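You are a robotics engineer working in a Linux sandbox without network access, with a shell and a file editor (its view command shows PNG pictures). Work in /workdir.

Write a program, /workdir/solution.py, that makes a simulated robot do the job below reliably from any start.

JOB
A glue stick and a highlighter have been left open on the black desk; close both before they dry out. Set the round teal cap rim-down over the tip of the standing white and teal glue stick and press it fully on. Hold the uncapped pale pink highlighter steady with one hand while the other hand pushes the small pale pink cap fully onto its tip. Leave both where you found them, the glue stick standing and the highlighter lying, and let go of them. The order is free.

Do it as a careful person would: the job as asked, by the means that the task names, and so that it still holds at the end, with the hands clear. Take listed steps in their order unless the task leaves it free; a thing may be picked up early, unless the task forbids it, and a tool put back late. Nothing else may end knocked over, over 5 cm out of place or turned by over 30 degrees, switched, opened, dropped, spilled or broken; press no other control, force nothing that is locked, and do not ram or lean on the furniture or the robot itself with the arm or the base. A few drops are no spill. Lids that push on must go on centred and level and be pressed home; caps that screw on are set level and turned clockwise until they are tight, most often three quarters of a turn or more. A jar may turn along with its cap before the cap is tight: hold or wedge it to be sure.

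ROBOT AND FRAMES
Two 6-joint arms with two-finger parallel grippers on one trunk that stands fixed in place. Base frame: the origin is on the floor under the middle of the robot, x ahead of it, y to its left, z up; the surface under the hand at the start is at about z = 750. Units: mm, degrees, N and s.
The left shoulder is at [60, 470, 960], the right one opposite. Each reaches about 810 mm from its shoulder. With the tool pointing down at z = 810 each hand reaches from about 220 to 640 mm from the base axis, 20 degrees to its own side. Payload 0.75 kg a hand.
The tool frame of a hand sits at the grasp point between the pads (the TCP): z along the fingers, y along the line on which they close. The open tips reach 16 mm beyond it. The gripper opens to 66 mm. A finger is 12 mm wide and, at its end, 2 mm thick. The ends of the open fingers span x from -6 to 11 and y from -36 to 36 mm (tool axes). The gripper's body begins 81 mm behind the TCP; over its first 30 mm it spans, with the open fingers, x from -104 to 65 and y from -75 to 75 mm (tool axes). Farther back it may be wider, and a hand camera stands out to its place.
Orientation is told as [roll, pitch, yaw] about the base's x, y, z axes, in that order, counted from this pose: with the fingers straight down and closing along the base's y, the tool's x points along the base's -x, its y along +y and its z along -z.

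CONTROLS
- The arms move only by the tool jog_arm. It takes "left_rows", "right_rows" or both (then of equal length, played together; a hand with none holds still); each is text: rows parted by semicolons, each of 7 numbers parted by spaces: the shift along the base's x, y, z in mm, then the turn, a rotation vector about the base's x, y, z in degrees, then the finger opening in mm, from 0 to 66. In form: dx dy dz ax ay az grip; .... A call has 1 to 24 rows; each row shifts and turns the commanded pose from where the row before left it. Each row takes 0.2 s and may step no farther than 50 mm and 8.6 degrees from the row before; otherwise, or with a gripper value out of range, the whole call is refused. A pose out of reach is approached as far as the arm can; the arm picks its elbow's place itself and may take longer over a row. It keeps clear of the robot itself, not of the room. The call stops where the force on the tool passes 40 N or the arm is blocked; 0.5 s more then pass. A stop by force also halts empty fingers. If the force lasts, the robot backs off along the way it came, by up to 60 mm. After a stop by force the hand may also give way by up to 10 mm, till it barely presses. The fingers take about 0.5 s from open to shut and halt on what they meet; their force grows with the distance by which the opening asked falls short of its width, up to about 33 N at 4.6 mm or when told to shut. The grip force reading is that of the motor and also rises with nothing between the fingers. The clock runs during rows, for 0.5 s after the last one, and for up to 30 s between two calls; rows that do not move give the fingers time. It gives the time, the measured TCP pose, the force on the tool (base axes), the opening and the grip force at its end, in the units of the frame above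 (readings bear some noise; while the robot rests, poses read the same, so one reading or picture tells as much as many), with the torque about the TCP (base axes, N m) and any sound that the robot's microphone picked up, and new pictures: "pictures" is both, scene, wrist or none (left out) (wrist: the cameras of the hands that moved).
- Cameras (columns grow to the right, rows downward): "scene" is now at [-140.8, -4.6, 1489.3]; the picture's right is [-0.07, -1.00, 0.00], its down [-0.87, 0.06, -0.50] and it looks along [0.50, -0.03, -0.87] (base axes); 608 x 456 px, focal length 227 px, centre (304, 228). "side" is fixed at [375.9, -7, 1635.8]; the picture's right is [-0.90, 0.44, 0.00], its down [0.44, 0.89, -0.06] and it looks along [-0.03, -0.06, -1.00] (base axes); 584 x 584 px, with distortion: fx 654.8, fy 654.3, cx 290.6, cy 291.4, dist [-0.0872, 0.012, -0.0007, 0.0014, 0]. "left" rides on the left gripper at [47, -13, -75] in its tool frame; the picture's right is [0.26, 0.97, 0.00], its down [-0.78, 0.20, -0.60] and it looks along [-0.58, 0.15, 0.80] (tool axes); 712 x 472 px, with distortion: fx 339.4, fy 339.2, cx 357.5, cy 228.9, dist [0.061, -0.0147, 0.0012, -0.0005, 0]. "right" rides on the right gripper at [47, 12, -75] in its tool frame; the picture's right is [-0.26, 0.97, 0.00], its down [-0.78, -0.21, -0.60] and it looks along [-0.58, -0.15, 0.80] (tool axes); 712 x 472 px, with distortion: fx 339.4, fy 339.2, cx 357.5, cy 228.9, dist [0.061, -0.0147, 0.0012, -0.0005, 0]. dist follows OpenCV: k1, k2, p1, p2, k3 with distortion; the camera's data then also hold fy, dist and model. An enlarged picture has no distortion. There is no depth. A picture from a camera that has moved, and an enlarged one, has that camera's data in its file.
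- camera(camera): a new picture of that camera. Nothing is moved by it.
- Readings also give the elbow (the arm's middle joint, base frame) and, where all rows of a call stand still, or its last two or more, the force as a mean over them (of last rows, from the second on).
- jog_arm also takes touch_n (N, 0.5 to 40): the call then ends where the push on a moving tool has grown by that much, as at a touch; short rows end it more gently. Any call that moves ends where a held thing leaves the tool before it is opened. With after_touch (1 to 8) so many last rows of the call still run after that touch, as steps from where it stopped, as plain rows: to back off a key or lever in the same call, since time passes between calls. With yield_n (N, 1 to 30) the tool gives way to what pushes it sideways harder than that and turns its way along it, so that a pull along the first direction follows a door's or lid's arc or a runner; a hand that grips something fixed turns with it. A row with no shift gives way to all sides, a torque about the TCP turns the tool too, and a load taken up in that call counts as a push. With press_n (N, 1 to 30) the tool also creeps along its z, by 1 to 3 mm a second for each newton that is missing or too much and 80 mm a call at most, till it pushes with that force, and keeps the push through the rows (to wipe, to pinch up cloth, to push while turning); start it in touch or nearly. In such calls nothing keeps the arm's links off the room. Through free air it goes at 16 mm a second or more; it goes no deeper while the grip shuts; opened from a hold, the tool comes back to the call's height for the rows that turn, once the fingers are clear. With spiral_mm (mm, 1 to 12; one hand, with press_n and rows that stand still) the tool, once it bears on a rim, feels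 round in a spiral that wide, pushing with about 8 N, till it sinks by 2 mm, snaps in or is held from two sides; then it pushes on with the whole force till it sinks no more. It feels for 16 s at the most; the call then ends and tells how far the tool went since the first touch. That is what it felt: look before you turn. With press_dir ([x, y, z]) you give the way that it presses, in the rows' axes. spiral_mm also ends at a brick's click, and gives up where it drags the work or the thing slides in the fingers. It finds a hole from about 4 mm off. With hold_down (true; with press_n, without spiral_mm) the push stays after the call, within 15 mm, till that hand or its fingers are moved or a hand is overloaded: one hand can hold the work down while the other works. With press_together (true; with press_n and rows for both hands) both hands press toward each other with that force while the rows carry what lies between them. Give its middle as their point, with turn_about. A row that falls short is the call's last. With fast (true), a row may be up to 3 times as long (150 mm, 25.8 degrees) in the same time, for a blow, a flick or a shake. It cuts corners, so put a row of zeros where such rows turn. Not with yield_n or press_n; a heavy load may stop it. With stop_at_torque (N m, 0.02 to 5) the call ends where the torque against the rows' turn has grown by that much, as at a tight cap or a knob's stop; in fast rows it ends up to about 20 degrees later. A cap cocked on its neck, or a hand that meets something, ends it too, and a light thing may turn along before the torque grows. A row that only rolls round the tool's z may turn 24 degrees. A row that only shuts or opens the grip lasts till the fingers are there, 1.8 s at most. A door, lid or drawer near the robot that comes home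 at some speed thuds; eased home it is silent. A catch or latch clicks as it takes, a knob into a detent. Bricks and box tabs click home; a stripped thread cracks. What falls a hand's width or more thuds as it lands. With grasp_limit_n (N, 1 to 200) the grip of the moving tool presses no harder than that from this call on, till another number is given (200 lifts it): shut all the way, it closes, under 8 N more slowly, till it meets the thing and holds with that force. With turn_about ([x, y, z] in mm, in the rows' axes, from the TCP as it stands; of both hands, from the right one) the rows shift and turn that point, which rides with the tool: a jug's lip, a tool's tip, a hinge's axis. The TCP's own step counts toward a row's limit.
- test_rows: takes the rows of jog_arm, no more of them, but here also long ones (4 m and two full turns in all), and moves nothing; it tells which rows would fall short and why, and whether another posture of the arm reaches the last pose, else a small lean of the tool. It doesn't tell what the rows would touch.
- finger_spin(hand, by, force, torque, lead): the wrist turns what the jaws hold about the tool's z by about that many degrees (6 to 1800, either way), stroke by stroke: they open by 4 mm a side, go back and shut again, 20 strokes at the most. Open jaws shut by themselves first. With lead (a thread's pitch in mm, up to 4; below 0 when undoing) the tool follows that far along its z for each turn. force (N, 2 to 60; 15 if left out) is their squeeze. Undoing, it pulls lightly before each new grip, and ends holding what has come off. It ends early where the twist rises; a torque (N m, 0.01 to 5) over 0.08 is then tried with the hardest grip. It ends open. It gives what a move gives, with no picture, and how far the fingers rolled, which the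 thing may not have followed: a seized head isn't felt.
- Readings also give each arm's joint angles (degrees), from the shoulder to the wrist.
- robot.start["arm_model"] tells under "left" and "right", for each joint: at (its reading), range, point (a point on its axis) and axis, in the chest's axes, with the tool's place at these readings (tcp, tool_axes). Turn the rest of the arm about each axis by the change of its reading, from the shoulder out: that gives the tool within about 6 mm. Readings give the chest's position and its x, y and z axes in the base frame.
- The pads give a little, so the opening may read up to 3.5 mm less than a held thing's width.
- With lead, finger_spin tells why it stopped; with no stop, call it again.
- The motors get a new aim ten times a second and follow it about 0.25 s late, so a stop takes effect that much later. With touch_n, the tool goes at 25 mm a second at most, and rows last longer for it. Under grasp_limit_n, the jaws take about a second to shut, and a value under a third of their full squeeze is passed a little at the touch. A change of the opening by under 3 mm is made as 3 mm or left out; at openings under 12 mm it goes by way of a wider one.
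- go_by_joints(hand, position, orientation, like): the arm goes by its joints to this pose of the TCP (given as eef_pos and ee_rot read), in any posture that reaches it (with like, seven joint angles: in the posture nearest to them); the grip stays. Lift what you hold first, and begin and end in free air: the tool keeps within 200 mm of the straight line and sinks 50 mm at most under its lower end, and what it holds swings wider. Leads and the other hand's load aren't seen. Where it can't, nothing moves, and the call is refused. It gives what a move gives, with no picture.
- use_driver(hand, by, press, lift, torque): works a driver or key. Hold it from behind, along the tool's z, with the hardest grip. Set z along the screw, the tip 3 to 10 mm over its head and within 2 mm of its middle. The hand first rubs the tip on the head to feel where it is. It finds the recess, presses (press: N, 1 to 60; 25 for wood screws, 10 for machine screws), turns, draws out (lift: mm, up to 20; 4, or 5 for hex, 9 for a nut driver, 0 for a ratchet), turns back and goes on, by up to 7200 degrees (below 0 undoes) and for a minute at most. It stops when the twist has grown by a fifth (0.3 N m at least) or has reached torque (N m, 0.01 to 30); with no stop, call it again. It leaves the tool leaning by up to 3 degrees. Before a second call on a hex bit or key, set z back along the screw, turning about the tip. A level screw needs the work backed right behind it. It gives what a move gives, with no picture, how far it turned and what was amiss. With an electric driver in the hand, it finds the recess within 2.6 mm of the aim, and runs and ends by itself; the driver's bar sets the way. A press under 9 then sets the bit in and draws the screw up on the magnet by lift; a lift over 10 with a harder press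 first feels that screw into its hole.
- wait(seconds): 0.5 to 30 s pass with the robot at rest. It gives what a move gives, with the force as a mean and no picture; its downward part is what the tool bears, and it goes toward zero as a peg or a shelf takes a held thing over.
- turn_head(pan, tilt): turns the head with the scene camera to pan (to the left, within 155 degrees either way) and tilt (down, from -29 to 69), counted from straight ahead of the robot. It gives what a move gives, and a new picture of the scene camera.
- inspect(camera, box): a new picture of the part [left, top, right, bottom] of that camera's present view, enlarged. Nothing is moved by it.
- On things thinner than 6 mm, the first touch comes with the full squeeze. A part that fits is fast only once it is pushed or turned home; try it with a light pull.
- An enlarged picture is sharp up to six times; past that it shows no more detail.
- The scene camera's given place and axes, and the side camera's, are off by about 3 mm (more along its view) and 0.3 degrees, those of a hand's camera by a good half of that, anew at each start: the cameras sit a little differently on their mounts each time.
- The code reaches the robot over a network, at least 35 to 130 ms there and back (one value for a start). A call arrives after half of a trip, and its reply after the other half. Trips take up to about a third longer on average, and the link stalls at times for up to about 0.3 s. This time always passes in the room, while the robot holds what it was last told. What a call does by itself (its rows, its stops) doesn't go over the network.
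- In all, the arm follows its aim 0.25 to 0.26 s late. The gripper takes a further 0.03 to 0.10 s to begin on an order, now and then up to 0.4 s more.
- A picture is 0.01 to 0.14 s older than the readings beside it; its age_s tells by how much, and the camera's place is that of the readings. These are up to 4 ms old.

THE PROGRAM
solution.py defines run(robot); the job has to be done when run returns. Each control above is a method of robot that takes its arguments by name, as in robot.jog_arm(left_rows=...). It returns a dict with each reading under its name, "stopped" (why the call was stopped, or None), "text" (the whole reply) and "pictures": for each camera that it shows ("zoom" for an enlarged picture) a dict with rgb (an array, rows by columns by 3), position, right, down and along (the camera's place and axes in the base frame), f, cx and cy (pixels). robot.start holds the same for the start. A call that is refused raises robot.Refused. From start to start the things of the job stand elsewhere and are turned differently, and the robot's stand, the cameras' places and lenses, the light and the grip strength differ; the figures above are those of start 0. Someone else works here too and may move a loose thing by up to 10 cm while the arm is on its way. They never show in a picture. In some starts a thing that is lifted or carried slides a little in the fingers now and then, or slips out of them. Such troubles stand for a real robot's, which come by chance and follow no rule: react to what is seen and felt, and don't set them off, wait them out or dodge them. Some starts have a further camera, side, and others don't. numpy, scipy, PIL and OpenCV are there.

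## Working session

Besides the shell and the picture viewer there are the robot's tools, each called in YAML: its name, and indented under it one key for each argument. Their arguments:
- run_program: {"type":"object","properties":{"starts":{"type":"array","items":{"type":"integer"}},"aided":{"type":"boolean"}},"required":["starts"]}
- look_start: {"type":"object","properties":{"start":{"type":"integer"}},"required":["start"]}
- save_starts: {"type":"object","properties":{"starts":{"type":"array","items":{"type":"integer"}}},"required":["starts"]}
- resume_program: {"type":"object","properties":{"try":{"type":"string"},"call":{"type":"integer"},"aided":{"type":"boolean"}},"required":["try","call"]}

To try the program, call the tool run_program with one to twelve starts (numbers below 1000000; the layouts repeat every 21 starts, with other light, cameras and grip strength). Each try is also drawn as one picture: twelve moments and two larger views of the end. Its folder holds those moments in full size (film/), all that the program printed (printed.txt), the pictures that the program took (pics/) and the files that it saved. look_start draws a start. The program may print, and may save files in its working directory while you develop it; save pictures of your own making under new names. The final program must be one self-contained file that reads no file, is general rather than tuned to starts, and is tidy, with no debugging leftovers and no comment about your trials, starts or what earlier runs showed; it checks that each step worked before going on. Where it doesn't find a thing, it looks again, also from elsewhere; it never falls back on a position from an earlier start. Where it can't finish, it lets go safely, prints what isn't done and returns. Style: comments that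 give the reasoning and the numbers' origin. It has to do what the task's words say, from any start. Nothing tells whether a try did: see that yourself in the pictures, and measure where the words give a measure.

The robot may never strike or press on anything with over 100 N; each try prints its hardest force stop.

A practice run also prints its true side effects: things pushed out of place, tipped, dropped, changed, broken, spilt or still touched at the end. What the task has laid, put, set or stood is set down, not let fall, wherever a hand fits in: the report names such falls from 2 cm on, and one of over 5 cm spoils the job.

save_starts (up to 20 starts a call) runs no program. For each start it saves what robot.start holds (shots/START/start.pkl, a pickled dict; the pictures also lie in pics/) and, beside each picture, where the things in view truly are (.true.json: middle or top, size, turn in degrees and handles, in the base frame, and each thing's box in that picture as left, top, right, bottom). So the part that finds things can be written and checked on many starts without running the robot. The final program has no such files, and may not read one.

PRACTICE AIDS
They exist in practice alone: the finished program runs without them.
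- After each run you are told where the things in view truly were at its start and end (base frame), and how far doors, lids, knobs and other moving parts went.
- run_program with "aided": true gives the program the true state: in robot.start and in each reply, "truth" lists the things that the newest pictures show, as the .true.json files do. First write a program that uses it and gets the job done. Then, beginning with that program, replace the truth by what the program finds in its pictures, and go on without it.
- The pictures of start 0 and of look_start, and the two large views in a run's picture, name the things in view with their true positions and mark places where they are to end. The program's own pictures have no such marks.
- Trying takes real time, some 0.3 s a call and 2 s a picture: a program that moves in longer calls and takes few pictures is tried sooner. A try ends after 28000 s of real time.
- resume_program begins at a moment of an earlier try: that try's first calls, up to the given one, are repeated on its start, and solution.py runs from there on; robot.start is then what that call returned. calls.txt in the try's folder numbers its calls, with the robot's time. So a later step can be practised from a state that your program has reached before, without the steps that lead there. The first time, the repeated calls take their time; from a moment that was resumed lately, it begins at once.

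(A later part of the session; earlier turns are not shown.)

```bash
cd /workdir && cat src/10_geom.py src/20_vision.py
```

```text
import contextlib
import itertools

import cv2
import numpy as np
from scipy.ndimage import map_coordinates
from scipy.spatial import ConvexHull
from scipy.spatial.transform import Rotation

UP = np.array([0.0, 0.0, 1.0])
TOOL_DOWN = np.diag([-1.0, 1.0, -1.0])   # the tool's axes at roll, pitch, yaw = 0


# ---------------------------------------------------------------- poses (4 x 4, mm, degrees)

def rot(vector):
    return Rotation.from_rotvec(vector, degrees=True).as_matrix()


def rotvec(matrix):
    return Rotation.from_matrix(matrix).as_rotvec(degrees=True)


def pose(position=(0, 0, 0), axes=np.eye(3)):
    T = np.eye(4)
    T[:3, :3], T[:3, 3] = axes, position
    return T


def inv(T):
    return pose(-T[:3, :3].T @ T[:3, 3], T[:3, :3].T)


def apply(T, points):
    return np.asarray(points, float) @ T[:3, :3].T + T[:3, 3]


def nudge(T, shift=(0, 0, 0), turn=(0, 0, 0), about=None):
    """T turned about a point (its own origin by default) and shifted, in the outer axes."""
    about = T[:3, 3] if about is None else about
    R = rot(turn)
    return pose(R @ (T[:3, 3] - about) + about + shift, R @ T[:3, :3])


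def between(A, B):
    """The shift and the turn that take pose A to pose B."""
    return B[:3, 3] - A[:3, 3], rotvec(B[:3, :3] @ A[:3, :3].T)


def unit(v):
    return np.asarray(v, float) / np.linalg.norm(v)


def swing(a, b):
    """The least turn that takes direction a to direction b."""
    axis = np.cross(a, b)
    size = np.linalg.norm(axis)
    return axis / max(size, 1e-9) * np.degrees(np.arctan2(size, np.dot(a, b)))


def angle(a, b):
    return np.degrees(np.arctan2(np.linalg.norm(np.cross(a, b)), np.dot(a, b)))


def heading(v):
    return np.degrees(np.arctan2(v[1], v[0]))


def leaning(azimuth, tilt):
    """Tool axes with the fingers leaning from straight down toward an azimuth, closing level."""
    return rot([0, 0, azimuth]) @ rot([0, -tilt, 0]) @ TOOL_DOWN


# ---------------------------------------------------------------- the shapes of the four things

def rod(width, z0, z1, bevel0=0.0, bevel1=0.0):
    """Corners of a bevelled cylinder along z."""
    a = np.linspace(0, 2 * np.pi, 72, endpoint=False)
    r = width / 2
    rings = [(r - bevel0, z0), (r, z0 + bevel0), (r, z1 - bevel1), (r - bevel1, z1)]
    return np.vstack([np.c_[k * np.cos(a), k * np.sin(a), np.full(len(a), z)] for k, z in rings])


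def bar(wx, wy, z0, z1, radius):
    """Corners of a box along z with rounded edges."""
    ball = np.array([unit(v) for v in itertools.product(range(4), repeat=3) if max(v) == 3])
    corner = ball * radius + np.array([wx, wy, z1 - z0]) / 2 - radius
    return np.vstack([corner * s for s in itertools.product((-1, 1), repeat=3)]) + [0, 0, (z0 + z1) / 2]


def box(xs, ys, zs):
    return np.array(list(itertools.product(xs, ys, zs)), float)


class Shape:
    """Convex, coloured parts stacked along z."""

    def __init__(self, parts, is_round):
        self.parts, self.is_round = parts, is_round
        corners = np.vstack([v for _, v in parts])
        self.z0, self.z1 = corners[:, 2].min(), corners[:, 2].max()
        self.radius = corners[:, 1].max()
        self.middle = np.array([0, 0, (self.z0 + self.z1) / 2])
        self.bounds = box((-self.radius, self.radius), (-self.radius, self.radius), (self.z0, self.z1))


# Sizes in mm, measured on the parts. Each has z toward its closed end or tip. The origin is a
# cap's rim, the glue stick's foot, and the highlighter's shoulder, where its cap comes to sit.
STICK_SHOULDER = 61.8
STICK_BODY = [("white", rod(25.15, 0, 15.8, 0.3, 0.3)), ("teal", rod(23.9, 15.8, 19.8)),
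              ("white", rod(24.65, 19.8, 59.8)), ("teal", rod(24.3, 59.8, STICK_SHOULDER, 0, 0.6))]
STICK = Shape(STICK_BODY + [("teal", rod(19.0, STICK_SHOULDER, 76.4, 0, 0.6)),
                            ("white", rod(16.1, 76.4, 82.0, 0, 0.35))], True)
TEAL_CAP = Shape([("teal", rod(25.27, 0, 35, 0.1, 1.1))], True)
PEN_BODY = [("pink", bar(12, 12, -129, 0, 1.3))]
PEN = Shape(PEN_BODY + [("pink", rod(7.0, 0, 13.9, 0, 0.4)), ("pink", bar(2, 4, 13.9, 22, 0.3))], False)
PINK_CAP = Shape([("pink", bar(12, 12, 0, 35.7, 1.3))], False)
CLOSED_STICK = Shape(STICK_BODY + [("teal", TEAL_CAP.parts[0][1] + STICK_SHOULDER * UP)], True)
CLOSED_PEN = Shape([("pink", bar(12, 12, -129, 35.7, 1.3))], False)


# ---------------------------------------------------------------- fitting a shape to a picture

def ramp(x, low, high):
    return np.clip((x - low) / (high - low), 0, 1)


def sample(image, at):
    return map_coordinates(image, at.T[::-1], order=0).T


class View:
    """An enlarged picture (these have no distortion) and how teal, pink or white each pixel is."""

    def __init__(self, picture):
        self.rgb = picture["rgb"].astype(np.float32)
        self.size = np.array(self.rgb.shape[1::-1])
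        self.f = picture["f"]
        self.centre = np.array([picture["cx"], picture["cy"]]) - 0.5
        self.T = camera_pose(picture)
        smooth = cv2.GaussianBlur(self.rgb, (0, 0), 0.8)
        r, g, b = smooth.transpose(2, 0, 1)
        self.light = smooth.min(2)
        self.dark = max(10.0, min(80.0, np.percentile(self.light, 30)))   # the desk's level
        teal = ramp((np.minimum(g, b) - r) / (np.maximum(g, b) + 15), 0.08, 0.2)
        # Beige has red over green too, but also green over blue; lit pink may burn out to white.
        pink = np.maximum(ramp(r - g - 0.6 * np.maximum(g - b, 0), 4 + 0.015 * r, 10 + 0.035 * r), ramp(r, 240, 250))
        white = ramp(self.light, 1.2 * self.dark + 8, 1.7 * self.dark + 20) * (1 - teal)
        self.colour = {"teal": teal, "pink": pink, "white": white}

    def pixels(self, points):
        return points[..., :2] / points[..., 2:] * self.f + self.centre

    def ray(self, pixel):
        return unit(np.r_[(pixel - self.centre) / self.f, 1])


def camera_pose(picture):
    axes = np.array([picture["right"], picture["down"], picture["along"]]).T
    return pose(picture["position"], Rotation.from_matrix(axes).as_matrix())


def hidden(points, solids):
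    """Which points (camera frame) lie in or behind one of these convex solids (lists of planes)."""
    out = np.zeros(len(points), bool)
    for planes in solids:
        rate = points @ planes[:, :3].T
        t = -planes[:, 3] / np.where(abs(rate) < 1e-9, 1e-9, rate)
        enter = np.where(rate < 0, t, 0).max(1)
        leave = np.where(rate >= 0, t, 1).min(1)
        out |= np.maximum(enter, 0) < np.minimum(leave, 1)
    return out


class Outline:
    """Points, `step` pixels apart, where a shape at pose C (camera frame) shows an edge."""

    def __init__(self, view, shape, C, solids, step):
        hulls = []
        for _, corners in shape.parts:
            # A long part may pass beside the lens: cut it off 20 mm in front of it.
            corners = corners.copy()
            short = np.clip(20 - apply(C, corners)[:, 2], 0, None)
            corners[:, 2] += short / (C[2, 2] if abs(C[2, 2]) > 0.05 else 1)
            u = view.pixels(apply(C, corners))
            ring = cv2.convexHull(u.astype(np.float32), returnPoints=False)[:, 0]
            ring = np.r_[ring, ring[0]]
            edge = np.diff(u[ring], axis=0)
            length = np.linalg.norm(edge, axis=1) + 1e-9
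            hulls.append((corners[ring], u[ring], np.c_[edge[:, 1], -edge[:, 0]] / length[:, None], length))

        def depth(k, at):
            _, u, normal, length = hulls[k]
            return ((u[:-1] * normal).sum(1) - at @ normal.T)[:, length > 1e-3].min(1)

        # Of stacked parts, the one nearer to the lens along the axis hides the other.
        eye = inv(C)[2, 3]
        away = [max(v[:, 2].min() - eye, eye - v[:, 2].max(), 0) for _, v in shape.parts]
        found = []
        for k, (colour, _) in enumerate(shape.parts):
            corners, _, normal, length = hulls[k]
            run = np.r_[0, np.cumsum(length)]
            t = np.arange(step / 2, min(run[-1], 20000), step)
            i = np.searchsorted(run, t) - 1
            z = apply(C, corners)[:, 2]
            w = (t - run[i]) / length[i]
            w = (w * z[i] / (w * z[i] + (1 - w) * z[i + 1]))[:, None]
            X, n = corners[i] * (1 - w) + corners[i + 1] * w, normal[i]
            if shape.is_round and len(hulls) == 1 and 0 < unit(inv(C)[:3, 3] - [0, 0, shape.z1])[2] < 0.42:
                # Gloss pales an end face seen at under 25 degrees: use its near edge, not its far one.
                X[X[:, 2] > shape.z1 - 0.01, :2] *= -1
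            at = view.pixels(apply(C, X))
            keep = ((at > -view.size / 3) & (at < view.size * 4 / 3)).all(1) & ~hidden(apply(C, X), solids)
            beyond = np.full(len(at), "", "U5")
            for j in sorted(set(range(len(hulls))) - {k}, key=lambda j: -away[j]):
                if away[j] < away[k]:
                    keep &= (depth(j, at) < -1.5) & (depth(j, at + 3 * n) < 0)
                else:
                    beyond[depth(j, at + 2 * n) > 0] = shape.parts[j][0]
            keep &= beyond != colour
            # Teal is the surest colour, so an edge between white and teal counts as the teal's.
            flip = beyond == "teal"
            found.append((X[keep], np.where(flip[:, None], -n, n)[keep], np.where(flip, "teal", colour)[keep]))
        self.points, self.normals, self.colours = (np.concatenate(v) for v in zip(*found))


def find_edges(view, line, C, reach):
    """For each outline point the nearest good edge along its normal: pixel, in view, found."""
    n, rows = line.normals, np.arange(len(line.points))
    at = view.pixels(apply(C, line.points))
    s = np.arange(-reach - 7, reach + 8.0)
    across = np.c_[-n[:, 1], n[:, 0]][:, None, None] * np.array([-1.5, 0, 1.5])[:, None]
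    grid = (at[:, None] + s[:, None] * n[:, None])[:, :, None] + across
    in_view = ((grid >= 0) & (grid <= view.size - 1)).all((1, 2, 3))

    def profile(image):
        return map_coordinates(image, [grid[..., 1], grid[..., 0]], order=1).mean(2)

    own = np.zeros(grid.shape[:2])
    for colour in set(line.colours):
        own += profile(view.colour[colour]) * (line.colours == colour)[:, None]
    # Gloss greys a part's very edge, so its colour only vouches for an edge; the slope places it.
    inner = np.max([np.roll(own, k, 1) for k in range(2, 7)], 0)
    outer = np.mean([np.roll(own, -k, 1) for k in range(2, 5)], 0)
    rgb = np.stack([profile(view.rgb[..., c]) for c in range(3)], -1)
    step = np.roll(rgb, 1, 1) - np.roll(rgb, -1, 1)
    slope = np.linalg.norm(step, axis=2)
    peak = (slope >= np.roll(slope, 1, 1)) & (slope >= np.roll(slope, -1, 1)) & (abs(s) <= reach)
    score = peak * slope / (slope + 25) * inner * (1 - 0.75 * outer)
    best = np.maximum(np.argmax(score * np.exp(-0.5 * (s / (1.2 * reach)) ** 2), 1), 2)
    near = best[:, None] + np.arange(-2, 3)
    weight = (step[rows[:, None], near] * step[rows, best][:, None]).sum(-1)
    weight = np.clip(weight - 0.4 * weight[:, 2:3], 0, None)
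    offset = (weight * s[near]).sum(1) / (weight.sum(1) + 1e-9)
    return at + offset[:, None] * n, in_view, in_view & (score[rows, best] > 0.1)


class Fit:
    """A shape's pose C in the camera frame, and the share of its outline that was found.

    `cov` is what the picture alone leaves open, and `rest` the step by which it would go on.
    """

    def __init__(self, C, share=0.0, cov=None, rest=None):
        self.C, self.share, self.cov, self.rest = C, share, cov, rest


def refine(view, shape, C, solids, guess, trust, reaches):
    """Robust least squares on the edges within these reaches (mm), held to a guess by `trust`."""
    for mm in reaches:
        distance = apply(C, shape.middle)[2]
        if distance < 25:
            return Fit(C)
        reach = int(np.clip(mm * view.f / distance, 3, 60))
        line = Outline(view, shape, C, solids, np.clip(view.f / distance * 0.6, 2, 5))
        if len(line.points) < 12:
            return Fit(C)
        at, in_view, found = find_edges(view, line, C, reach)
        if found.sum() < 12:
            return Fit(C)
        X, n, at = line.points[found], line.normals[found], at[found]
        scale = max(0.7, reach / 3)
        for _ in range(5):
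            P = apply(C, X)
            miss = ((view.pixels(P) - at) * n).sum(1)
            pull = np.c_[n, -(n * P[:, :2]).sum(1) / P[:, 2]] * view.f / P[:, 2:]
            J = np.c_[pull, np.radians(np.cross(P - C[:3, 3], pull))]
            # Neighbouring points share their errors, so each counts as twice the scale off.
            w = 1 / (1 + (miss / scale) ** 2) ** 2 / (2 * scale) ** 2
            known = J.T @ (J * w[:, None])
            d = -np.linalg.solve(known + trust, J.T @ (w * miss) + trust @ np.r_[between(guess, C)])
            C = nudge(C, d[:3], d[3:])
    if in_view.sum() < 25:      # too little of it is in view to vouch for it
        return Fit(C)
    cov = np.linalg.inv(known + 1e-4 * np.eye(6))
    rest = -cov @ J.T @ (w * miss) - d
    if shape.is_round:
        cov[3:, 3:] += 1e4 * np.outer(C[:3, 2], C[:3, 2])
    return Fit(C, (1 / (1 + (miss / 1.3) ** 2)).sum() / in_view.sum(), cov, rest)


def slide(view, shape, C, solids, reach, spins):
    """The pose, shifted by up to `reach` pixels and spun in the picture, whose outline fits best."""
    middle = apply(C, shape.middle)
    gap = max(1.5, 1.5 * view.f / max(middle[2], 50))
    steps = np.arange(-reach, reach + 1, max(1, gap / 1.2, reach / 40))
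    shifts = np.stack(np.meshgrid(steps, steps), -1).reshape(-1, 2)
    soft = {c: cv2.GaussianBlur(view.colour[c], (0, 0), gap / 1.5) for c, _ in shape.parts}
    best, best_pose = 0, C
    for spin in spins:
        B = nudge(C, turn=unit(middle) * spin, about=middle)
        line = Outline(view, shape, B, solids, max(3, 1.5 * gap))
        if not len(line.points):
            continue
        at = view.pixels(apply(B, line.points))
        total = np.zeros(len(shifts))
        for colour in set(line.colours):
            mine = line.colours == colour
            inner, outer = (map_coordinates(soft[colour], (at[mine] + k * gap * line.normals[mine]
                                                           + shifts[:, None]).T[::-1], order=0, cval=np.nan)
                            for k in (-1, 1))
            # A point without an edge costs, or a bar would slide along to bring more of it in view.
            total += np.nansum(inner - outer - 0.3, 0)
        if total.max() > best:
            anchor = np.clip(at, 0, view.size).mean(0)
            turn = swing(view.ray(anchor), view.ray(anchor + shifts[np.argmax(total)]))
            best, best_pose = total.max(), pose(axes=rot(turn)) @ B
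    return best_pose


def locate(view, shape, guess, spread, solids):
    """Fits a shape to a picture, from a guess at its pose whose covariance is `spread`."""
    trust = np.linalg.inv(4 * spread + np.eye(6))
    mm, degrees = (np.sqrt(np.linalg.eigvalsh(M)[-1]) for M in (spread[:3, :3], spread[3:5, 3:5]))
    fine = (1.5, 1, 0.6, 0.4, 0.4)
    fits = [refine(view, shape, guess, solids, guess, trust, fine)]
    if fits[0].share < 0.9:
        reach = min((3 * mm + 2) / max(apply(guess, shape.middle)[2], 50), 0.35) * view.f
        C = slide(view, shape, guess, solids, reach, min(degrees + 2, 6) * np.array([0, -1, 1, -2, 2]))
        fits.append(refine(view, shape, C, solids, guess, trust, (4, 4, 2.5) * int(mm > 2) + fine))
    best = max(fits, key=lambda fit: fit.share)
    if not shape.is_round and 0.3 < best.share < 0.95:
        # A square bar has nearly the same outline when rolled a little, or when shifted till the
        # near edge of its end face passes for the far one: try both, either way.
        for change in (-10 * best.C[:3, 2], 10 * best.C[:3, 2]):
            fits.append(refine(view, shape, nudge(best.C, turn=change), solids, guess, trust, fine))
            if mm > 5:
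                fits.append(refine(view, shape, nudge(best.C, change), solids, guess, trust, (4, 4, 2.5) + fine))
    return max(fits, key=lambda fit: fit.share)


def search(view, shape, poses, spots, solids):
    """The likeliest of these poses, moved to any of these spots: those with the shape's colours
    inside their outline and not outside it, where the dark desk should be."""
    to_camera = inv(view.T)
    dark = 1 - ramp(view.rgb.max(2), 1.5 * view.dark + 15, 2.2 * view.dark + 30)
    likely = np.max([view.colour[colour] for colour, _ in shape.parts], 0) > 0.4
    if not shape.is_round:      # there is much pink paper about, but not with the desk close by
        likely &= cv2.blur(dark, (41, 41)) > 0.15
    middles = apply(to_camera, spots + apply(poses[0], shape.middle))
    spots = spots[sample(likely, view.pixels(middles)) & (middles[:, 2] > 50) & ~hidden(middles, solids)]
    scores = np.zeros((len(poses), len(spots)))
    tiles = spots // 150      # within such a tile a thing is seen from much the same side
    for tile in np.unique(tiles, axis=0):
        here = (tiles == tile).all(1)
        for score, T in zip(scores, poses):
            C = to_camera @ nudge(T, spots[here].mean(0))
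            gap = 3 * view.f / apply(C, shape.middle)[2]      # 3 mm, in pixels
            edge = Outline(view, shape, C, [], 2 * gap)
            at = view.pixels(apply(to_camera, spots[here, None] + apply(T, edge.points)))
            for colour in set(edge.colours):
                mine, image = edge.colours == colour, view.colour[colour]
                inner, outer = (at[:, mine] + k * gap * edge.normals[mine] for k in (-1, 1))
                fit = sample(image, inner) * (1 - sample(image, outer)) * (0.25 + 0.75 * sample(dark, outer))
                score[here] += fit.sum(1) / len(mine)
    best = []
    while len(best) < 3 and scores.max(initial=0) > 0.3:
        k, spot = np.unravel_index(scores.argmax(), scores.shape)
        best.append(nudge(poses[k], spots[spot]))
        scores[:, np.linalg.norm(spots - spots[spot], axis=1) < 20] = 0
    return best


def shows_hole(view, shape, C, z):
    """Whether a round cap's end at z is open: part of a bore is under half as bright as its rim."""
    ring, light = rod(2 * shape.radius, z, z), view.rgb.sum(2)
    *disc, rim = (sample(light, view.pixels(apply(C, ring * [k, k, 1]))) for k in (0.15, 0.3, 0.45, 0.6, 0.86))
    return np.percentile(disc, 10) < 0.55 * np.median(rim)
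```

```bash
cd /workdir && cat src/30_arm.py src/40_world.py
```

```text
# ---------------------------------------------------------------- one arm

JOINTS = [0, 1, 3, 4, 5, 6]      # the readings list a seventh joint that these arms lack
ELBOW, WRIST_BEND = 2, 4
# How far each joint may truly stand from its reading, in degrees; the wrist is the loosest.
OFFSET_SPREAD = np.array([2.0, 1.5, 1.5, 4.0, 3.0, 4.0])
# Degrees by which a joint's aim must lead it before friction lets it follow (measured; taken a
# little short, so that a move falls short rather than overshoots).
PLAY = np.array([0.18, 1.1, 0.22, 0.12, 0.2, 0.08])
MOST_SAG = 22.0, 4.0      # mm and degrees: twice what a free hand comes to rest from its aim
STIFFNESS = np.array([3.3, 3.3, 3.3, 0.9, 0.9, 0.6])      # N m a degree, from pressing on the desk
# The hand behind its fingers, measured in pictures of it: rail, two camera mounts and wrist.
HAND = [box((-24, 24), (-75, 75), (-112, -74)), box((20, 68), (-28, 28), (-112, -66)),
        box((-108, -20), (-25, 25), (-142, -90)), box((-35, 35), (-35, 35), (-235, -112))]


class Trouble(Exception):
    """Something is not as planned: the hands let go safely, and the step begins anew."""


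def line(A, B, mm=30.0, degrees=6.0):
    """Poses after A along the straight way to B, at most so far apart."""
    shift, turn = between(A, B)
    n = int(max(1, np.ceil(np.linalg.norm(shift) / mm), np.ceil(np.linalg.norm(turn) / degrees)))
    return [nudge(A, shift * k / n, turn * k / n) for k in range(1, n + 1)]


def fingers(gap):
    """The corners of the two toed-in fingers in the tool's frame, measured in its pictures."""
    y = gap / 2
    one = np.vstack([box((-1, 7), (y, y + 2), (16,)), box((-6, 12), (y + 0.6, y + 6), (0,)),
                     box((-24, 30), (y + 6, y + 30), (-60,))])
    return [one, one * [1, -1, 1]]


class Arm:
    """An arm's kinematics and moves. Its joints truly stand `offset` from what the motors read."""

    def __init__(self, robot, hand):
        self.robot, self.hand = robot, hand
        model, chest = robot.start["arm_model"][hand], np.array(robot.start["chest position"])
        self.rest, self.range, self.points, self.axes = (
            np.array(model[key], float)[JOINTS] for key in ("at", "range", "point", "axis"))
        self.points += chest
        self.shoulder = self.points[1]
        self.axes /= np.linalg.norm(self.axes, axis=1)[:, None]
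        self.rest_pose = pose(model["tcp"] + chest, Rotation.from_matrix(np.transpose(model["tool_axes"])).as_matrix())
        self.offset, self.play = np.zeros(6), np.zeros(6)
        self.load, self.heard_snap = None, False
        self.read(robot.start)
        self.aim, self.opening = self.reading, 66.0
        self.sag = np.zeros((2, 3))      # the shift and turn from where the tool rests to its aim, play apart
        self.lens = robot.start["pictures"][hand]
        self.mount = inv(self.reading) @ camera_pose(self.lens)

    def forward(self, q):
        """The tool's pose, and its shift and turn for each degree of each joint."""
        T, axes, points = np.eye(4), [], []
        for R, axis, point in zip(rot(self.axes * (q - self.rest)[:, None]), self.axes, self.points):
            axes.append(T[:3, :3] @ axis)
            points.append(apply(T, point))
            T = T @ pose(point - R @ point, R)
        T = T @ self.rest_pose
        return T, np.c_[np.radians(np.cross(axes, T[:3, 3] - points)), axes].T

    def solve(self, T, q):
        """The joint angles near q that come closest to a pose, and by how much they miss it."""
        weight = np.repeat([1.0, 3.0], 3)
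        for _ in range(25):
            at, J = self.forward(q)
            miss, J = np.r_[between(at, T)] * weight, J * weight[:, None]
            step = np.linalg.solve(J.T @ J + 0.01 * np.eye(6), J.T @ miss)
            if abs(step).max() < 1e-3:
                break
            q = q + step * min(1, 25 / abs(step).max())
            q[ELBOW] = max(q[ELBOW], 5)
        return q, np.linalg.norm(miss)

    def leeway(self, q):
        """By how many degrees a posture is surely within the joints' ranges, and its elbow bent past 30."""
        return min((np.minimum(q - self.range[:, 0], self.range[:, 1] - q) - 3 * OFFSET_SPREAD).min(), q[ELBOW] - 30)

    def postures(self, T):
        """The joint angles that reach a pose, with the wrist bent either way."""
        way = heading(T[:3, 3] - self.shoulder) * self.axes[0, 2]
        q, miss = self.solve(T, np.array([way, 35, 85, 0, 50 if T[2, 2] < -0.5 else -50, 0]))
        flipped = q * [1, 1, 1, 1, -1, 1] + [0, 0, 0, 180, 0, 180]
        return [(p + 180) % 360 - 180 for p in (q, flipped) if miss < 0.5]

    def way(self, a, b, count):
        """Postures from a to b: the tool goes straight, the wrist's joints evenly, so that they cannot whirl."""
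        for q, point in zip(np.linspace(a, b, count), np.linspace(*(self.forward(p)[0][:3, 3] for p in (a, b)), count)):
            for _ in range(4):
                T, J = self.forward(q)
                q[:3] += np.clip(np.linalg.solve(J[:3, :3], point - T[:3, 3]), -15, 15)
            yield q

    @property
    def T(self):
        """Where the tool truly is, as far as is known."""
        return self.forward(self.q + self.offset)[0]

    def read(self, reply):
        def get(name):
            return np.array(reply[f"{self.hand}_{name}"], float)

        axes = Rotation.from_euler("xyz", get("ee_rot"), degrees=True).as_matrix() @ TOOL_DOWN
        self.reading = pose(get("eef_pos"), axes)
        self.q = self.solve(self.reading, get("joint angles")[JOINTS])[0]
        self.force, self.gap, self.reply = get("contact_force"), float(get("finger_gap")), reply

    def check(self, reply):
        """Takes in the reply to a move, which must have run to its end with the load still held."""
        self.read(reply)
        self.heard_snap |= "snap" in str(reply.get("heard"))
        stop = reply["stopped"] or ("out of reach" in reply["text"] and "its aim was out of reach")
        if stop:      # that takes the aim back to where the tool is
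            self.aim, self.play, self.sag = self.reading, np.zeros(6), np.zeros((2, 3))
        if self.load and self.gap < self.load.shape.radius:
            lost, self.load = self.load, None
            lost.place, lost.holder, lost.dropped = None, None, True
            raise Trouble(f"the {lost.name} slipped out of the {self.hand} hand")
        if stop:
            raise Trouble(f"the {self.hand} arm was stopped: {stop}")

    def learn_sag(self):
        """Takes how far the tool rests from its aim for sag, but only so far: it may rest on something."""
        sag = np.array(between(self.forward(self.q + self.play)[0], self.aim))
        self.sag = sag / np.maximum(1, np.linalg.norm(sag, axis=1) / MOST_SAG)[:, None]

    def jog(self, aims):
        """Plays rows through these aims."""
        aims = [T for A, B in zip([self.aim] + aims, aims) for T in line(A, B, 49, 8.4)]
        for k in range(0, len(aims), 24):
            rows = []
            for aim in aims[k:k + 24]:
                rows.append(" ".join(f"{v:.3f}" for v in np.r_[between(self.aim, aim) + (self.opening,)]))
                self.aim = aim
            self.check(self.robot.jog_arm(**{f"{self.hand}_rows": ";".join(rows)}))

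    def follow(self, path, push=(0, 0, 0)):
        """Goes through true poses; each joint's aim leads by its play, and so as to push (N)."""
        q, play, aims = self.q, self.play, []
        for T in path:
            step = self.solve(T, q + self.offset)[0] - self.offset - q
            q, play = q + step, np.clip(play + 6 * step, -PLAY, PLAY)
            lead = np.degrees(push @ self.forward(q)[1][:3]) / 1000 / STIFFNESS
            aims.append(nudge(self.forward(q + play + lead)[0], *self.sag))
        self.jog(aims)
        self.play = np.clip(play + q - self.q, -PLAY, PLAY)

    def go(self, T, within=3.0, mm=30.0, tries=4):
        """Moves straight through free air, and again till the tool is within so many mm."""
        for _ in range(tries):
            self.follow(line(self.T, T, mm))
            shift, turn = between(self.T, T)
            if np.linalg.norm(shift) > MOST_SAG[0] + 5:
                raise Trouble(f"the {self.hand} hand is held up on its way")
            self.learn_sag()
            # Height is the coarsest of an arm's moves, and matters least.
            if np.linalg.norm(np.r_[shift * [1, 1, 0.5], turn * 0.5]) < within:
                break

    def swing_to(self, goal):
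        """Goes to these true joint angles along `way`, by the joints, some 35 degrees at a time."""
        start = self.q + self.offset
        for q in np.array(list(self.way(start, goal, 2 + int(abs(goal - start).max() / 35))))[1:] - self.offset:
            aim = nudge(self.forward(q)[0], *self.sag)
            angles = Rotation.from_matrix(aim[:3, :3] @ TOOL_DOWN).as_euler("xyz", degrees=True)
            try:
                reply = self.robot.go_by_joints(hand=self.hand, position=aim[:3, 3].tolist(),
                                                orientation=angles.tolist(), like=np.insert(q, 2, 0).tolist())
            except self.robot.Refused:      # its search is not sure to find this posture: lead it there
                self.follow([self.forward(p + self.offset)[0] for p in np.linspace(self.q, q, 10)[1:]])
            else:
                self.aim, self.play = aim, np.clip(q - self.q, -PLAY, PLAY)
                self.check(reply)
        if abs(self.q + self.offset - goal).max() > 15:
            raise Trouble(f"the {self.hand} arm did not get where it was sent")
        self.learn_sag()

    def grip(self, opening):
        self.opening = opening
        self.jog([self.aim])


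# ---------------------------------------------------------------- where hands and things truly are

DESK = 750.0
PLATE = box((-100, 150), (-600, 600), (870, 890))      # the arms' own base plate, measured in pictures
SLIP = np.array([4, 0.3, 4, 1, 3, 1])      # between the pads a thing can only slide, and turn about y


def carry(arm_to_point):
    """What a shift and turn at one point come to at another point of the same body."""
    A = np.eye(6)
    A[:3, 3:] = np.radians(np.cross(np.eye(3), arm_to_point)).T
    return A


def both(R):
    return np.kron(np.eye(2), R)


class Thing:
    """A shape with its pose in the room, or, while a hand has it, in that hand's frame.

    `holds` are where along its axis it may be gripped, and `seat` where a cap's rim comes to sit on it.
    """

    def __init__(self, name, shape, holds, seat=None):
        self.name, self.shape, self.holds, self.seat = name, shape, holds, seat
        self.opening = 2 * shape.radius + 20
        self.slot, self.place, self.holder, self.taken = None, None, None, None
        self.dropped = False      # it slipped out, and has not been set down since
        self.fallen = False       # a cap that has fallen over, whose two ends may be mistaken

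    @property
    def T(self):
        return self.holder.T @ self.place if self.holder else self.place

    def turned_over(self, T):
        return T @ pose(2 * self.shape.middle, rot([180, 0, 0]))


class World:
    """A Kalman filter on the arms' offsets, the head camera's error and the things' poses."""

    def __init__(self, robot):
        self.robot = robot
        self.arms = {hand: Arm(robot, hand) for hand in ("left", "right")}
        slots = [slice(k, k + 6) for k in range(0, 42, 6)]
        self.slot = dict(zip(("left", "right", "scene"), slots))
        # Caps are held well above their rims; the highlighter, for its cap, just behind its shoulder.
        self.stick, self.pen = Thing("glue stick", STICK, [45], STICK_SHOULDER), Thing("highlighter", PEN, [-20, -60, -100], 0)
        self.teal_cap, self.pink_cap = Thing("teal cap", TEAL_CAP, [22]), Thing("pink cap", PINK_CAP, [24])
        self.things = [self.stick, self.pen, self.teal_cap, self.pink_cap]
        for thing, slot in zip(self.things, slots[3:]):
            thing.slot = slot
        self.P = np.diag(np.r_[OFFSET_SPREAD, OFFSET_SPREAD, 3, 3, 3, 0.3, 0.3, 0.3, np.ones(24)] ** 2)
        self.head_error, self.head_lens = np.zeros(6), robot.start["pictures"]["scene"]
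        self.seen_at = {hand: arm.q for hand, arm in self.arms.items()}
        self.caps, self.view = {self.stick: self.teal_cap, self.pen: self.pink_cap}, None

    def put(self, thing, T, spread):
        """Starts anew on a thing's pose in the room."""
        thing.place, thing.holder = T, None
        self.P[thing.slot], self.P[:, thing.slot] = 0, 0
        self.loosen(thing, spread)

    def loosen(self, thing, spread):
        self.P[thing.slot, thing.slot] += np.diag(np.square(spread, dtype=float))

    def doubt_arm(self, arm):
        slot = self.slot[arm.hand]
        self.P[slot, slot] += np.diag(OFFSET_SPREAD ** 2)

    def change_frame(self, thing, holder):
        """Hands a thing over from the room to a hand, or back (holder None)."""
        arm, T = holder or thing.holder, thing.T
        self.drift(arm)
        F = np.eye(42)
        F[thing.slot] = self.thing_rows(thing)
        if holder:
            F[thing.slot] = both(arm.T[:3, :3].T) @ (F[thing.slot] - self.camera_rows(arm.hand, T[:3, 3]))
        self.P = F @ self.P @ F.T
        thing.place, thing.holder = inv(arm.T) @ T if holder else T, holder
        arm.load = thing if holder else None

    def drift(self, arm):
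        """Posture and slack change the offsets a little with every move."""
        moved = abs(arm.q - self.seen_at[arm.hand])
        spread = OFFSET_SPREAD * min(moved.max() / 120, 0.8) + np.minimum(0.3 * moved, 0.08) + 0.02
        slot = self.slot[arm.hand]
        self.P[slot, slot] += np.diag(spread ** 2)
        self.seen_at[arm.hand] = arm.q

    def camera(self, name):
        if name == "scene":
            return nudge(camera_pose(self.head_lens), self.head_error[:3], self.head_error[3:])
        return self.arms[name].T @ self.arms[name].mount

    def camera_rows(self, name, point):
        """How the filter's errors move a point that rides with a camera."""
        rows = np.zeros((6, 42))
        if name == "scene":
            T, J = self.camera(name), np.eye(6)
        else:
            T, J = self.arms[name].forward(self.arms[name].q + self.arms[name].offset)
        rows[:, self.slot[name]] = carry(point - T[:3, 3]) @ J
        return rows

    def thing_rows(self, thing):
        """How the filter's errors move a thing."""
        rows = self.camera_rows(thing.holder.hand, thing.T[:3, 3]) if thing.holder else np.zeros((6, 42))
        rows[:, thing.slot] = both(thing.holder.T[:3, :3]) if thing.holder else np.eye(6)
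        return rows

    def update(self, H, miss, noise, gate):
        """Takes in a measurement, unless it lies more than `gate` standard deviations off."""
        S = H @ self.P @ H.T + noise
        if miss @ np.linalg.solve(S, miss) > gate ** 2:
            return False
        gain = self.P @ H.T @ np.linalg.inv(S)
        self.P -= gain @ S @ gain.T
        self.P = (self.P + self.P.T) / 2
        x = gain @ miss
        self.head_error += x[self.slot["scene"]]
        for hand, arm in self.arms.items():
            arm.offset = arm.offset + x[self.slot[hand]]
        for thing in self.things:
            if thing.place is not None:
                thing.place = nudge(thing.place, *x[thing.slot].reshape(2, 3))
        return True

    def doubt(self, name, thing):
        """How uncertain a thing's middle and its turn are as seen from a camera: mm, degrees."""
        middle = apply(thing.T, thing.shape.middle)
        H = carry(middle - thing.T[:3, 3]) @ self.thing_rows(thing) - self.camera_rows(name, middle)
        S = H @ self.P @ H.T
        across = np.eye(3) - np.outer(thing.T[:3, 2], thing.T[:3, 2]) * thing.shape.is_round
        return np.sqrt([np.linalg.eigvalsh(M)[-1] for M in (S[:3, :3], across @ S[3:, 3:] @ across)])

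    def picture(self, name, points, margin):
        """An enlarged picture of these points of the room, with a margin in mm."""
        lens = self.head_lens if name == "scene" else self.arms[name].lens
        size = np.array(lens["rgb"].shape[1::-1])
        p = apply(inv(self.camera(name)), points)
        depth = np.maximum(p[:, 2:], 30)
        u = np.clip(p[:, :2] / depth, -1.3, 1.3)
        u *= 1 + lens.get("dist", [0])[0] * (u ** 2).sum(1, keepdims=True)
        u, room = u * lens["f"] + [lens["cx"], lens["cy"]], margin / depth * lens["f"]
        low, high = np.clip((u - room).min(0), 0, size), np.clip((u + room).max(0), 0, size)
        half = size * np.clip(((high - low) / size).max(), 1 / 6, 1) / 2     # sharp up to six times
        middle = np.clip((low + high) / 2, half, size - half)
        corners = [int(v) for v in np.r_[middle - half, middle + half]]
        view = View(self.robot.inspect(camera=name, box=corners)["pictures"]["zoom"])
        if name != "scene":      # the arm may have crept since its last reading
            arm = self.arms[name]
            arm.q = arm.solve(view.T @ inv(arm.mount), arm.q)[0]
        return view

    def solids(self, name, thing):
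        """What may hide a thing from a camera: the hands, the other things, the base plate."""
        to_camera = inv(self.camera(name))
        bodies = [apply(arm.T, finger) for arm in self.arms.values() for finger in fingers(arm.gap + 1)]
        bodies += [apply(arm.T, piece) for arm in self.arms.values() if arm.hand != name for piece in HAND]
        bodies += [apply(other.T, corners) for other in self.things if other is not thing and other.place is not None
                   for _, corners in other.shape.parts]
        return [ConvexHull(apply(to_camera, corners)).equations for corners in bodies + [PLATE]]

    def fit(self, name, view, thing):
        """Looks for a thing in a picture, about where it is expected. Returns the fit, and what `take_in` needs."""
        camera = self.camera(name)
        guess = inv(camera) @ thing.T
        H = both(camera[:3, :3].T) @ (self.thing_rows(thing) - self.camera_rows(name, thing.T[:3, 3]))
        return locate(view, thing.shape, guess, H @ self.P @ H.T, self.solids(name, thing)), guess, H

    def take_in(self, fit, guess, H):
        miss = np.r_[between(guess, fit.C)]
        # Beyond the fit's own scatter: 0.4 % of the distance from the shapes' sizes, and a part
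        # of the miss, since the filter takes turns to be small.
        extra = np.repeat([0.1, 0.3] + 0.04 * np.linalg.norm(miss.reshape(2, 3), axis=1), 3)
        noise = fit.cov + np.diag(extra ** 2)
        noise[:3, :3] += np.outer(fit.C[:3, 3], fit.C[:3, 3]) * 0.004 ** 2
        return self.update(H, miss + fit.rest, noise, gate=6)

    def measure(self, name, view, thing, least):
        """Takes in where a picture shows a thing, if at least this share of its outline is found."""
        fit, *rest = self.fit(name, view, thing)
        if fit.share >= max(least, 0.7 if thing.holder else 0) and self.take_in(fit, *rest):
            return True
        if not thing.holder:
            return False
        # It may have slid in the fingers, a little or a lot. But their shade, too, spoils an outline:
        # another place has to fit clearly better.
        before, bar = self.P.copy(), max(0.6, fit.share + 0.15 if fit.share < 0.7 else 0)
        for spread in (SLIP, SLIP * [1, 1, 1, 1, 5, 1]):
            self.loosen(thing, spread)
            slid = self.fit(name, view, thing)
            if slid[0].share >= bar and self.take_in(*slid):
                return True
        self.P = before
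        return fit.share >= least and self.take_in(fit, *rest)

    def look(self, name, things, points=None, least=0.45):
        """One picture of some things (or of given points on them); returns those that were found."""
        latest = max((arm.reply for arm in self.arms.values()), key=lambda reply: reply["clock"])
        for arm in self.arms.values():
            arm.read(latest)
            self.drift(arm)
        if points is None:
            points = np.vstack([apply(thing.T, thing.shape.bounds) for thing in things])
        self.view = self.picture(name, points, 5 + 2.5 * max(self.doubt(name, thing)[0] for thing in things))
        return [thing for thing in things if self.measure(name, self.view, thing, least)]
```

```bash
cd /workdir && cat src/50_plan.py src/55_desk.py
```

```text
# ---------------------------------------------------------------- choosing grasps and ways

SAFE = 35.0      # mm of room before a hand has seen its work: 5 degrees on the joints come to that
PLATE_EDGE = box([PLATE[-1, 0] + 10], range(-400, 401, 25), [PLATE[-1, 2]])
NO_PLAN = np.inf, None


def skin(shape, T):
    """Points, some 6 mm apart, on the sides of a thing at pose T."""
    a = np.arange(16) * np.pi / 8
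    ring = np.c_[np.cos(a), np.sin(a), 0 * a]
    ring *= shape.radius / (1 if shape.is_round else abs(ring).max(1, keepdims=True))
    return apply(T, np.vstack([ring + UP * z for z in np.linspace(shape.z0, shape.z1, int(shape.z1 - shape.z0) // 6)]))


def backed(T, mm):
    return nudge(T, -mm * T[:3, 2])


class Bulk:
    """The convex pieces of a hand with its fingers so far apart, and of what it holds."""

    def __init__(self, gap, shape=None, *places):
        pieces = HAND + fingers(gap) + [apply(place, shape.bounds) for place in places]
        self.corners, self.pieces = np.vstack(pieces), pieces
        self.planes = [ConvexHull(piece).equations for piece in pieces]

    def room(self, T, others, working=True):
        """The least distance to these points, the plate and the desk, which fingers at work may touch."""
        x, _, z = apply(T, self.corners[:8 * len(HAND)] if working else self.corners).T
        least = np.minimum(z - DESK, np.maximum(x - PLATE[-1, 0], z - PLATE[-1, 2])).min()
        p = apply(inv(T), np.vstack([others, PLATE_EDGE]))
        return min((p @ e[:, :3].T + e[:, 3]).max(1).min(initial=least) for e in self.planes)

    def skin(self, T):
        """Points, some 20 mm apart, on the lines between each piece's corners."""
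        points = np.vstack([np.linspace(piece[:, None], piece, 9).reshape(-1, 3) for piece in self.pieces])
        return apply(T, points[np.unique(points // 20, axis=0, return_index=True)[1]])


def strain(arm, q):
    """How ill a posture suits fine work. Friction swamps a stretched arm; a straight wrist whirls."""
    if arm.leeway(q) < 0:
        return np.inf
    stretched, straight = max(0, 65 - q[ELBOW]) / 10, max(0, 25 - abs(q[WRIST_BEND])) / 8
    cramped = max(0, 5 - arm.leeway(q)) / 2
    return stretched ** 2 + straight ** 2 + cramped ** 2 + (q[3] / 70) ** 2 + (q[5] / 150) ** 2


def rate(arm, first, last, bulk, others):
    """The cost of working straight from one pose to another, and the posture to begin in."""
    room = min(bulk.room(T, others) for T in line(first, last, 20))
    best = NO_PLAN
    for q in arm.postures(last) if room > 3 else []:
        begin, miss = arm.solve(first, q)
        cost = strain(arm, q) + strain(arm, begin) / 3 + abs(q - begin).max() / 40 + (max(0, 30 - room) / 8) ** 2
        if miss < 0.5 and cost < best[0]:
            best = cost, begin
    return best


def cheapest(plans, what):
    """Of (cost, ...) tuples the one that costs least, without its cost."""
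    best = min(plans, key=lambda plan: plan[0], default=NO_PLAN)
    if best[0] == np.inf:
        raise Trouble(f"there is no safe way to {what}")
    return best[1:]


def best_few(plans, count):
    return sorted((plan for plan in plans if plan[0] < np.inf), key=lambda plan: plan[0])[:count]


def spins(shape):
    """The turns about its axis after which a thing looks the same."""
    return [pose(axes=rot(UP * k)) for k in range(0, 360, 15 if shape.is_round else 90)]


def resting(shape, tilt, toward, spot=(0, 0, 0)):
    """A thing on the desk with its middle over a spot, its axis tilted from upright toward a heading."""
    R = rot(UP * toward) @ rot([0, tilt, 0])
    return pose(spot - R @ shape.middle * [1, 1, 0] + UP * (DESK - (shape.bounds @ R[2]).min()), R)


def spun(shape, targets):
    return [(cost, T @ spin) for cost, T in targets for spin in spins(shape)]


def nearby(shape, T):
    """(cost, pose) for a thing at T, or up to 20 mm and 10 degrees from it."""
    shifts = [shift for shift in box(*[range(-20, 21, 10)] * 2, (0,)) if np.linalg.norm(shift) <= 20]
    return [(np.linalg.norm(shift) / 3 + abs(turn) / 3, nudge(T, shift, turn * UP, apply(T, shape.middle)))
            for shift in shifts for turn in (0, -10, 10)]


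def grasp(hold, lean):
    """The tool's pose in a thing's frame, gripping it at z = `hold` and `lean` degrees off its axis.

    With a lean over 0 the camera is on the side of the rim or the tail, where it sees the cap go on.
    """
    R = leaning(0, lean)
    return pose(UP * hold - R @ [3, 0, 5], R)      # the pads' middle, 11 mm from the tips


def best_pick(arm, thing, T, grasp, others):
    """The best turn of a grasp about a thing at T: cost, grasp, first posture, how far back that is."""
    bulk, best = Bulk(thing.opening), (np.inf, None, None, None)
    for G in (spin @ grasp for spin in spins(thing.shape)):
        steep = -(T @ G)[2, 2]
        short = DESK + 2 - apply(T @ G, np.vstack(fingers(thing.opening)))[:, 2].min()
        if steep > 0.55 and short < 8 * steep:      # the fingers may stay a little short, to clear the desk
            G = backed(G, max(short, 0) / steep)
            far = next((mm for mm in (100, 130, 160) if bulk.room(backed(T @ G, mm), others) > SAFE), 190)
            cost, q = rate(arm, backed(T @ G, far), T @ G, bulk, others)
            if cost < best[0]:
                best = cost, G, q, far
    return best


def over(base, seat, place, height, back=0.0):
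    """The tool's pose that has a cap's rim so high over its seat, and so far back from it."""
    T = base @ nudge(seat, UP * height) @ inv(place)
    return nudge(T, -back * unit(T[:3, 2] * [1, 1, 0]))


def best_mate(arm, cap, place, base, T, others, seats=None):
    """Of the ways to bring a cap onto a base at pose T the best: cost, first posture, seat."""
    bulk, tip = Bulk(cap.opening, cap.shape, place), base.shape.z1 - base.seat
    seats = [nudge(spin, UP * base.seat) for spin in seats or spins(cap.shape)]
    return min(((*rate(arm, over(T, seat, place, tip + 25, 75), over(T, seat, place, 0), bulk, others), seat)
                for seat in seats), key=lambda option: option[0])


def best_set_down(arm, thing, place, targets, others, most=np.inf):
    """Of these (cost, pose) targets the best to set a thing down at: cost, first posture, pose."""
    bulk, best = Bulk(thing.opening, thing.shape, place), (np.inf, None, None)
    for extra, T in best_few(targets, len(targets)):
        goal = T @ inv(place)
        # Askew, one finger would meet the desk first; and no hand reaches up from under it.
        if extra < min(best[0], most) and abs(goal[2, 1]) < 0.3 and goal[2, 2] < 0.2:
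            cost, q = rate(arm, nudge(goal, 40 * UP), goal, bulk, others)
            if cost + extra < best[0]:
                best = cost + extra, q, T
    return best


# ---------------------------------------------------------------- finding the things on the desk

AREA = box((190, 700), (-330, 260), (DESK,))      # the part of the desk that either hand can reach


def grid(mm):
    low, high = AREA.min(0), AREA.max(0)
    return box(np.arange(low[0], high[0], mm), np.arange(low[1], high[1], mm), (0,))


class Desk(World):
    """Searches the desk, and remembers where each thing was found."""

    def __init__(self, robot):
        super().__init__(robot)
        self.home, self.overview = {}, None

    def overlaps(self, thing):
        """Whether a thing, as it was found, would lie inside another: then it is a piece of that one."""
        for other in self.things:
            if other is not thing and other.place is not None:
                x, y, z = apply(inv(other.T) @ thing.T, thing.shape.middle)
                if np.hypot(x, y) < other.shape.radius and other.shape.z0 - 10 < z < other.shape.z1 + 10:
                    return True
        return False

    def find(self, camera, view, thing, spots, fallen=False):
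        """Searches a wide picture for a thing, and checks what looks like it in an enlarged one."""
        shape = thing.shape
        if shape is CLOSED_PEN:      # its ends look alike: it points much as it did
            poses = [resting(shape, 90, heading(self.home[thing][:3, 2]) + k) for k in range(-90, 90, 5)]
        elif fallen or shape is PEN:
            poses = [resting(shape, 90, k) for k in range(0, 360, 15 if fallen else 5)]
        else:
            poses = [resting(shape, 0, k) for k in range(0, 1 if shape.is_round else 90, 15)]
        # Bits of pink paper can show over four fifths of a lying pink cap's outline.
        least = 0.88 if fallen and shape is PINK_CAP else 0.7
        for T in search(view, shape, poses, spots, self.solids(camera, thing)):
            self.put(thing, T, [4, 4, 0.3, 0.1, 0.1, 10])
            if self.look(camera, [thing], least=least) and not self.overlaps(thing):
                if not (thing.taken or fallen):
                    self.home[thing] = thing.T
                return True
        thing.place = None
        return False

    def survey(self, things):
        """Finds these things anew: with the head's camera, and what that misses with the hands'."""
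        before = {thing: thing.place for thing in things}
        for thing in things:
            thing.place = None
        self.head_lens = self.robot.turn_head(pan=0, tilt=52)["pictures"]["scene"]
        view = self.picture("scene", AREA, 0)
        self.overview = self.overview or view      # taken with the hands aside
        for camera in ("scene", "left", "right"):
            if camera != "scene" and any(thing.place is None for thing in things):
                for thing in self.things:      # those that are found show how this hand truly stands
                    if thing.place is not None:
                        self.look(camera, [thing])
                view = self.picture(camera, AREA, 0)
            for thing in things:
                if thing.place is None and not self.find(camera, view, thing, grid(3)) and thing is not self.pen:
                    self.find(camera, view, thing, grid(3), fallen=True)
        for cap in self.caps.values():
            if cap in things and cap.place is not None:
                self.tell_ends(cap, before[cap])

    def tell_ends(self, cap, before):
        """A cap's outline is the same either way round. If it is as it was left, so are its ends.

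        Of a fallen cap, the teal one shows its bore. The pink one shows none: it has to be tried.
        """
        along = 0 if before is None else cap.T[:3, 2] @ before[:3, 2]
        wrong = along < -0.7
        cap.fallen |= abs(along) < 0.7 and bool(cap.taken or cap.T[2, 2] < 0.5)
        for camera in self.slot if cap.fallen and cap is self.teal_cap else ():
            facing = unit(self.camera(camera)[:3, 3] - cap.T[:3, 3]) @ cap.T[:3, 2]
            if abs(facing) > 0.25 and all(self.look(camera, [cap]) for _ in range(2)):
                C, z = inv(self.camera(camera)) @ cap.T, cap.shape.z1 * (facing > 0)
                if not hidden(apply(C, [UP * z]), self.solids(camera, cap)).any():
                    wrong = shows_hole(self.view, cap.shape, C, z) == (facing > 0)
                    break
        if wrong:
            cap.place = cap.turned_over(cap.place)

    def watch(self):
        """Checks that nothing was moved. A hand's camera could not tell that from its own error."""
        for thing in self.things:
            if thing.place is not None and not thing.holder and not self.look("scene", [thing], least=0.6):
                was, P, spots = thing.T, self.P.copy(), grid(3)
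                near = np.linalg.norm((spots - apply(was, thing.shape.middle))[:, :2], axis=1) < 120
                found = self.find("scene", self.picture("scene", AREA, 0), thing, spots[near])
                if found and np.linalg.norm(apply(thing.T - was, thing.shape.middle)) > 10:
                    raise Trouble(f"the {thing.name} has been moved")
                thing.place, self.P = was, P      # an arm hides it

    def bare_spots(self):
        """Places with the desk in sight for 60 mm all round, and what each costs.

        In shadow the floor looks like the desk, so they keep near the line of the things' own places.
        """
        spots, view = grid(35), self.overview
        homes = np.array([apply(T, thing.shape.middle) * [1, 1, 0] for thing, T in self.home.items()])
        across = np.cross(UP, np.linalg.svd(homes - homes.mean(0))[2][0])
        aside = abs((spots - homes.mean(0)) @ across)
        near = (aside < 75) & (np.linalg.norm(spots[:, None] - homes, axis=2).min(1) < 140)
        to_camera = inv(view.T)
        around = apply(to_camera, spots[:, None] + box(*[range(-60, 61, 8)] * 2, (DESK,)))
        dark = sample(view.light < 1.5 * view.dark, view.pixels(around)).mean(1) > 0.8
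        plate = hidden(apply(to_camera, spots + DESK * UP), [ConvexHull(apply(to_camera, PLATE)).equations])
        good = near & dark & ~plate
        return list(zip((aside[good] / 50) ** 2, spots[good]))
```

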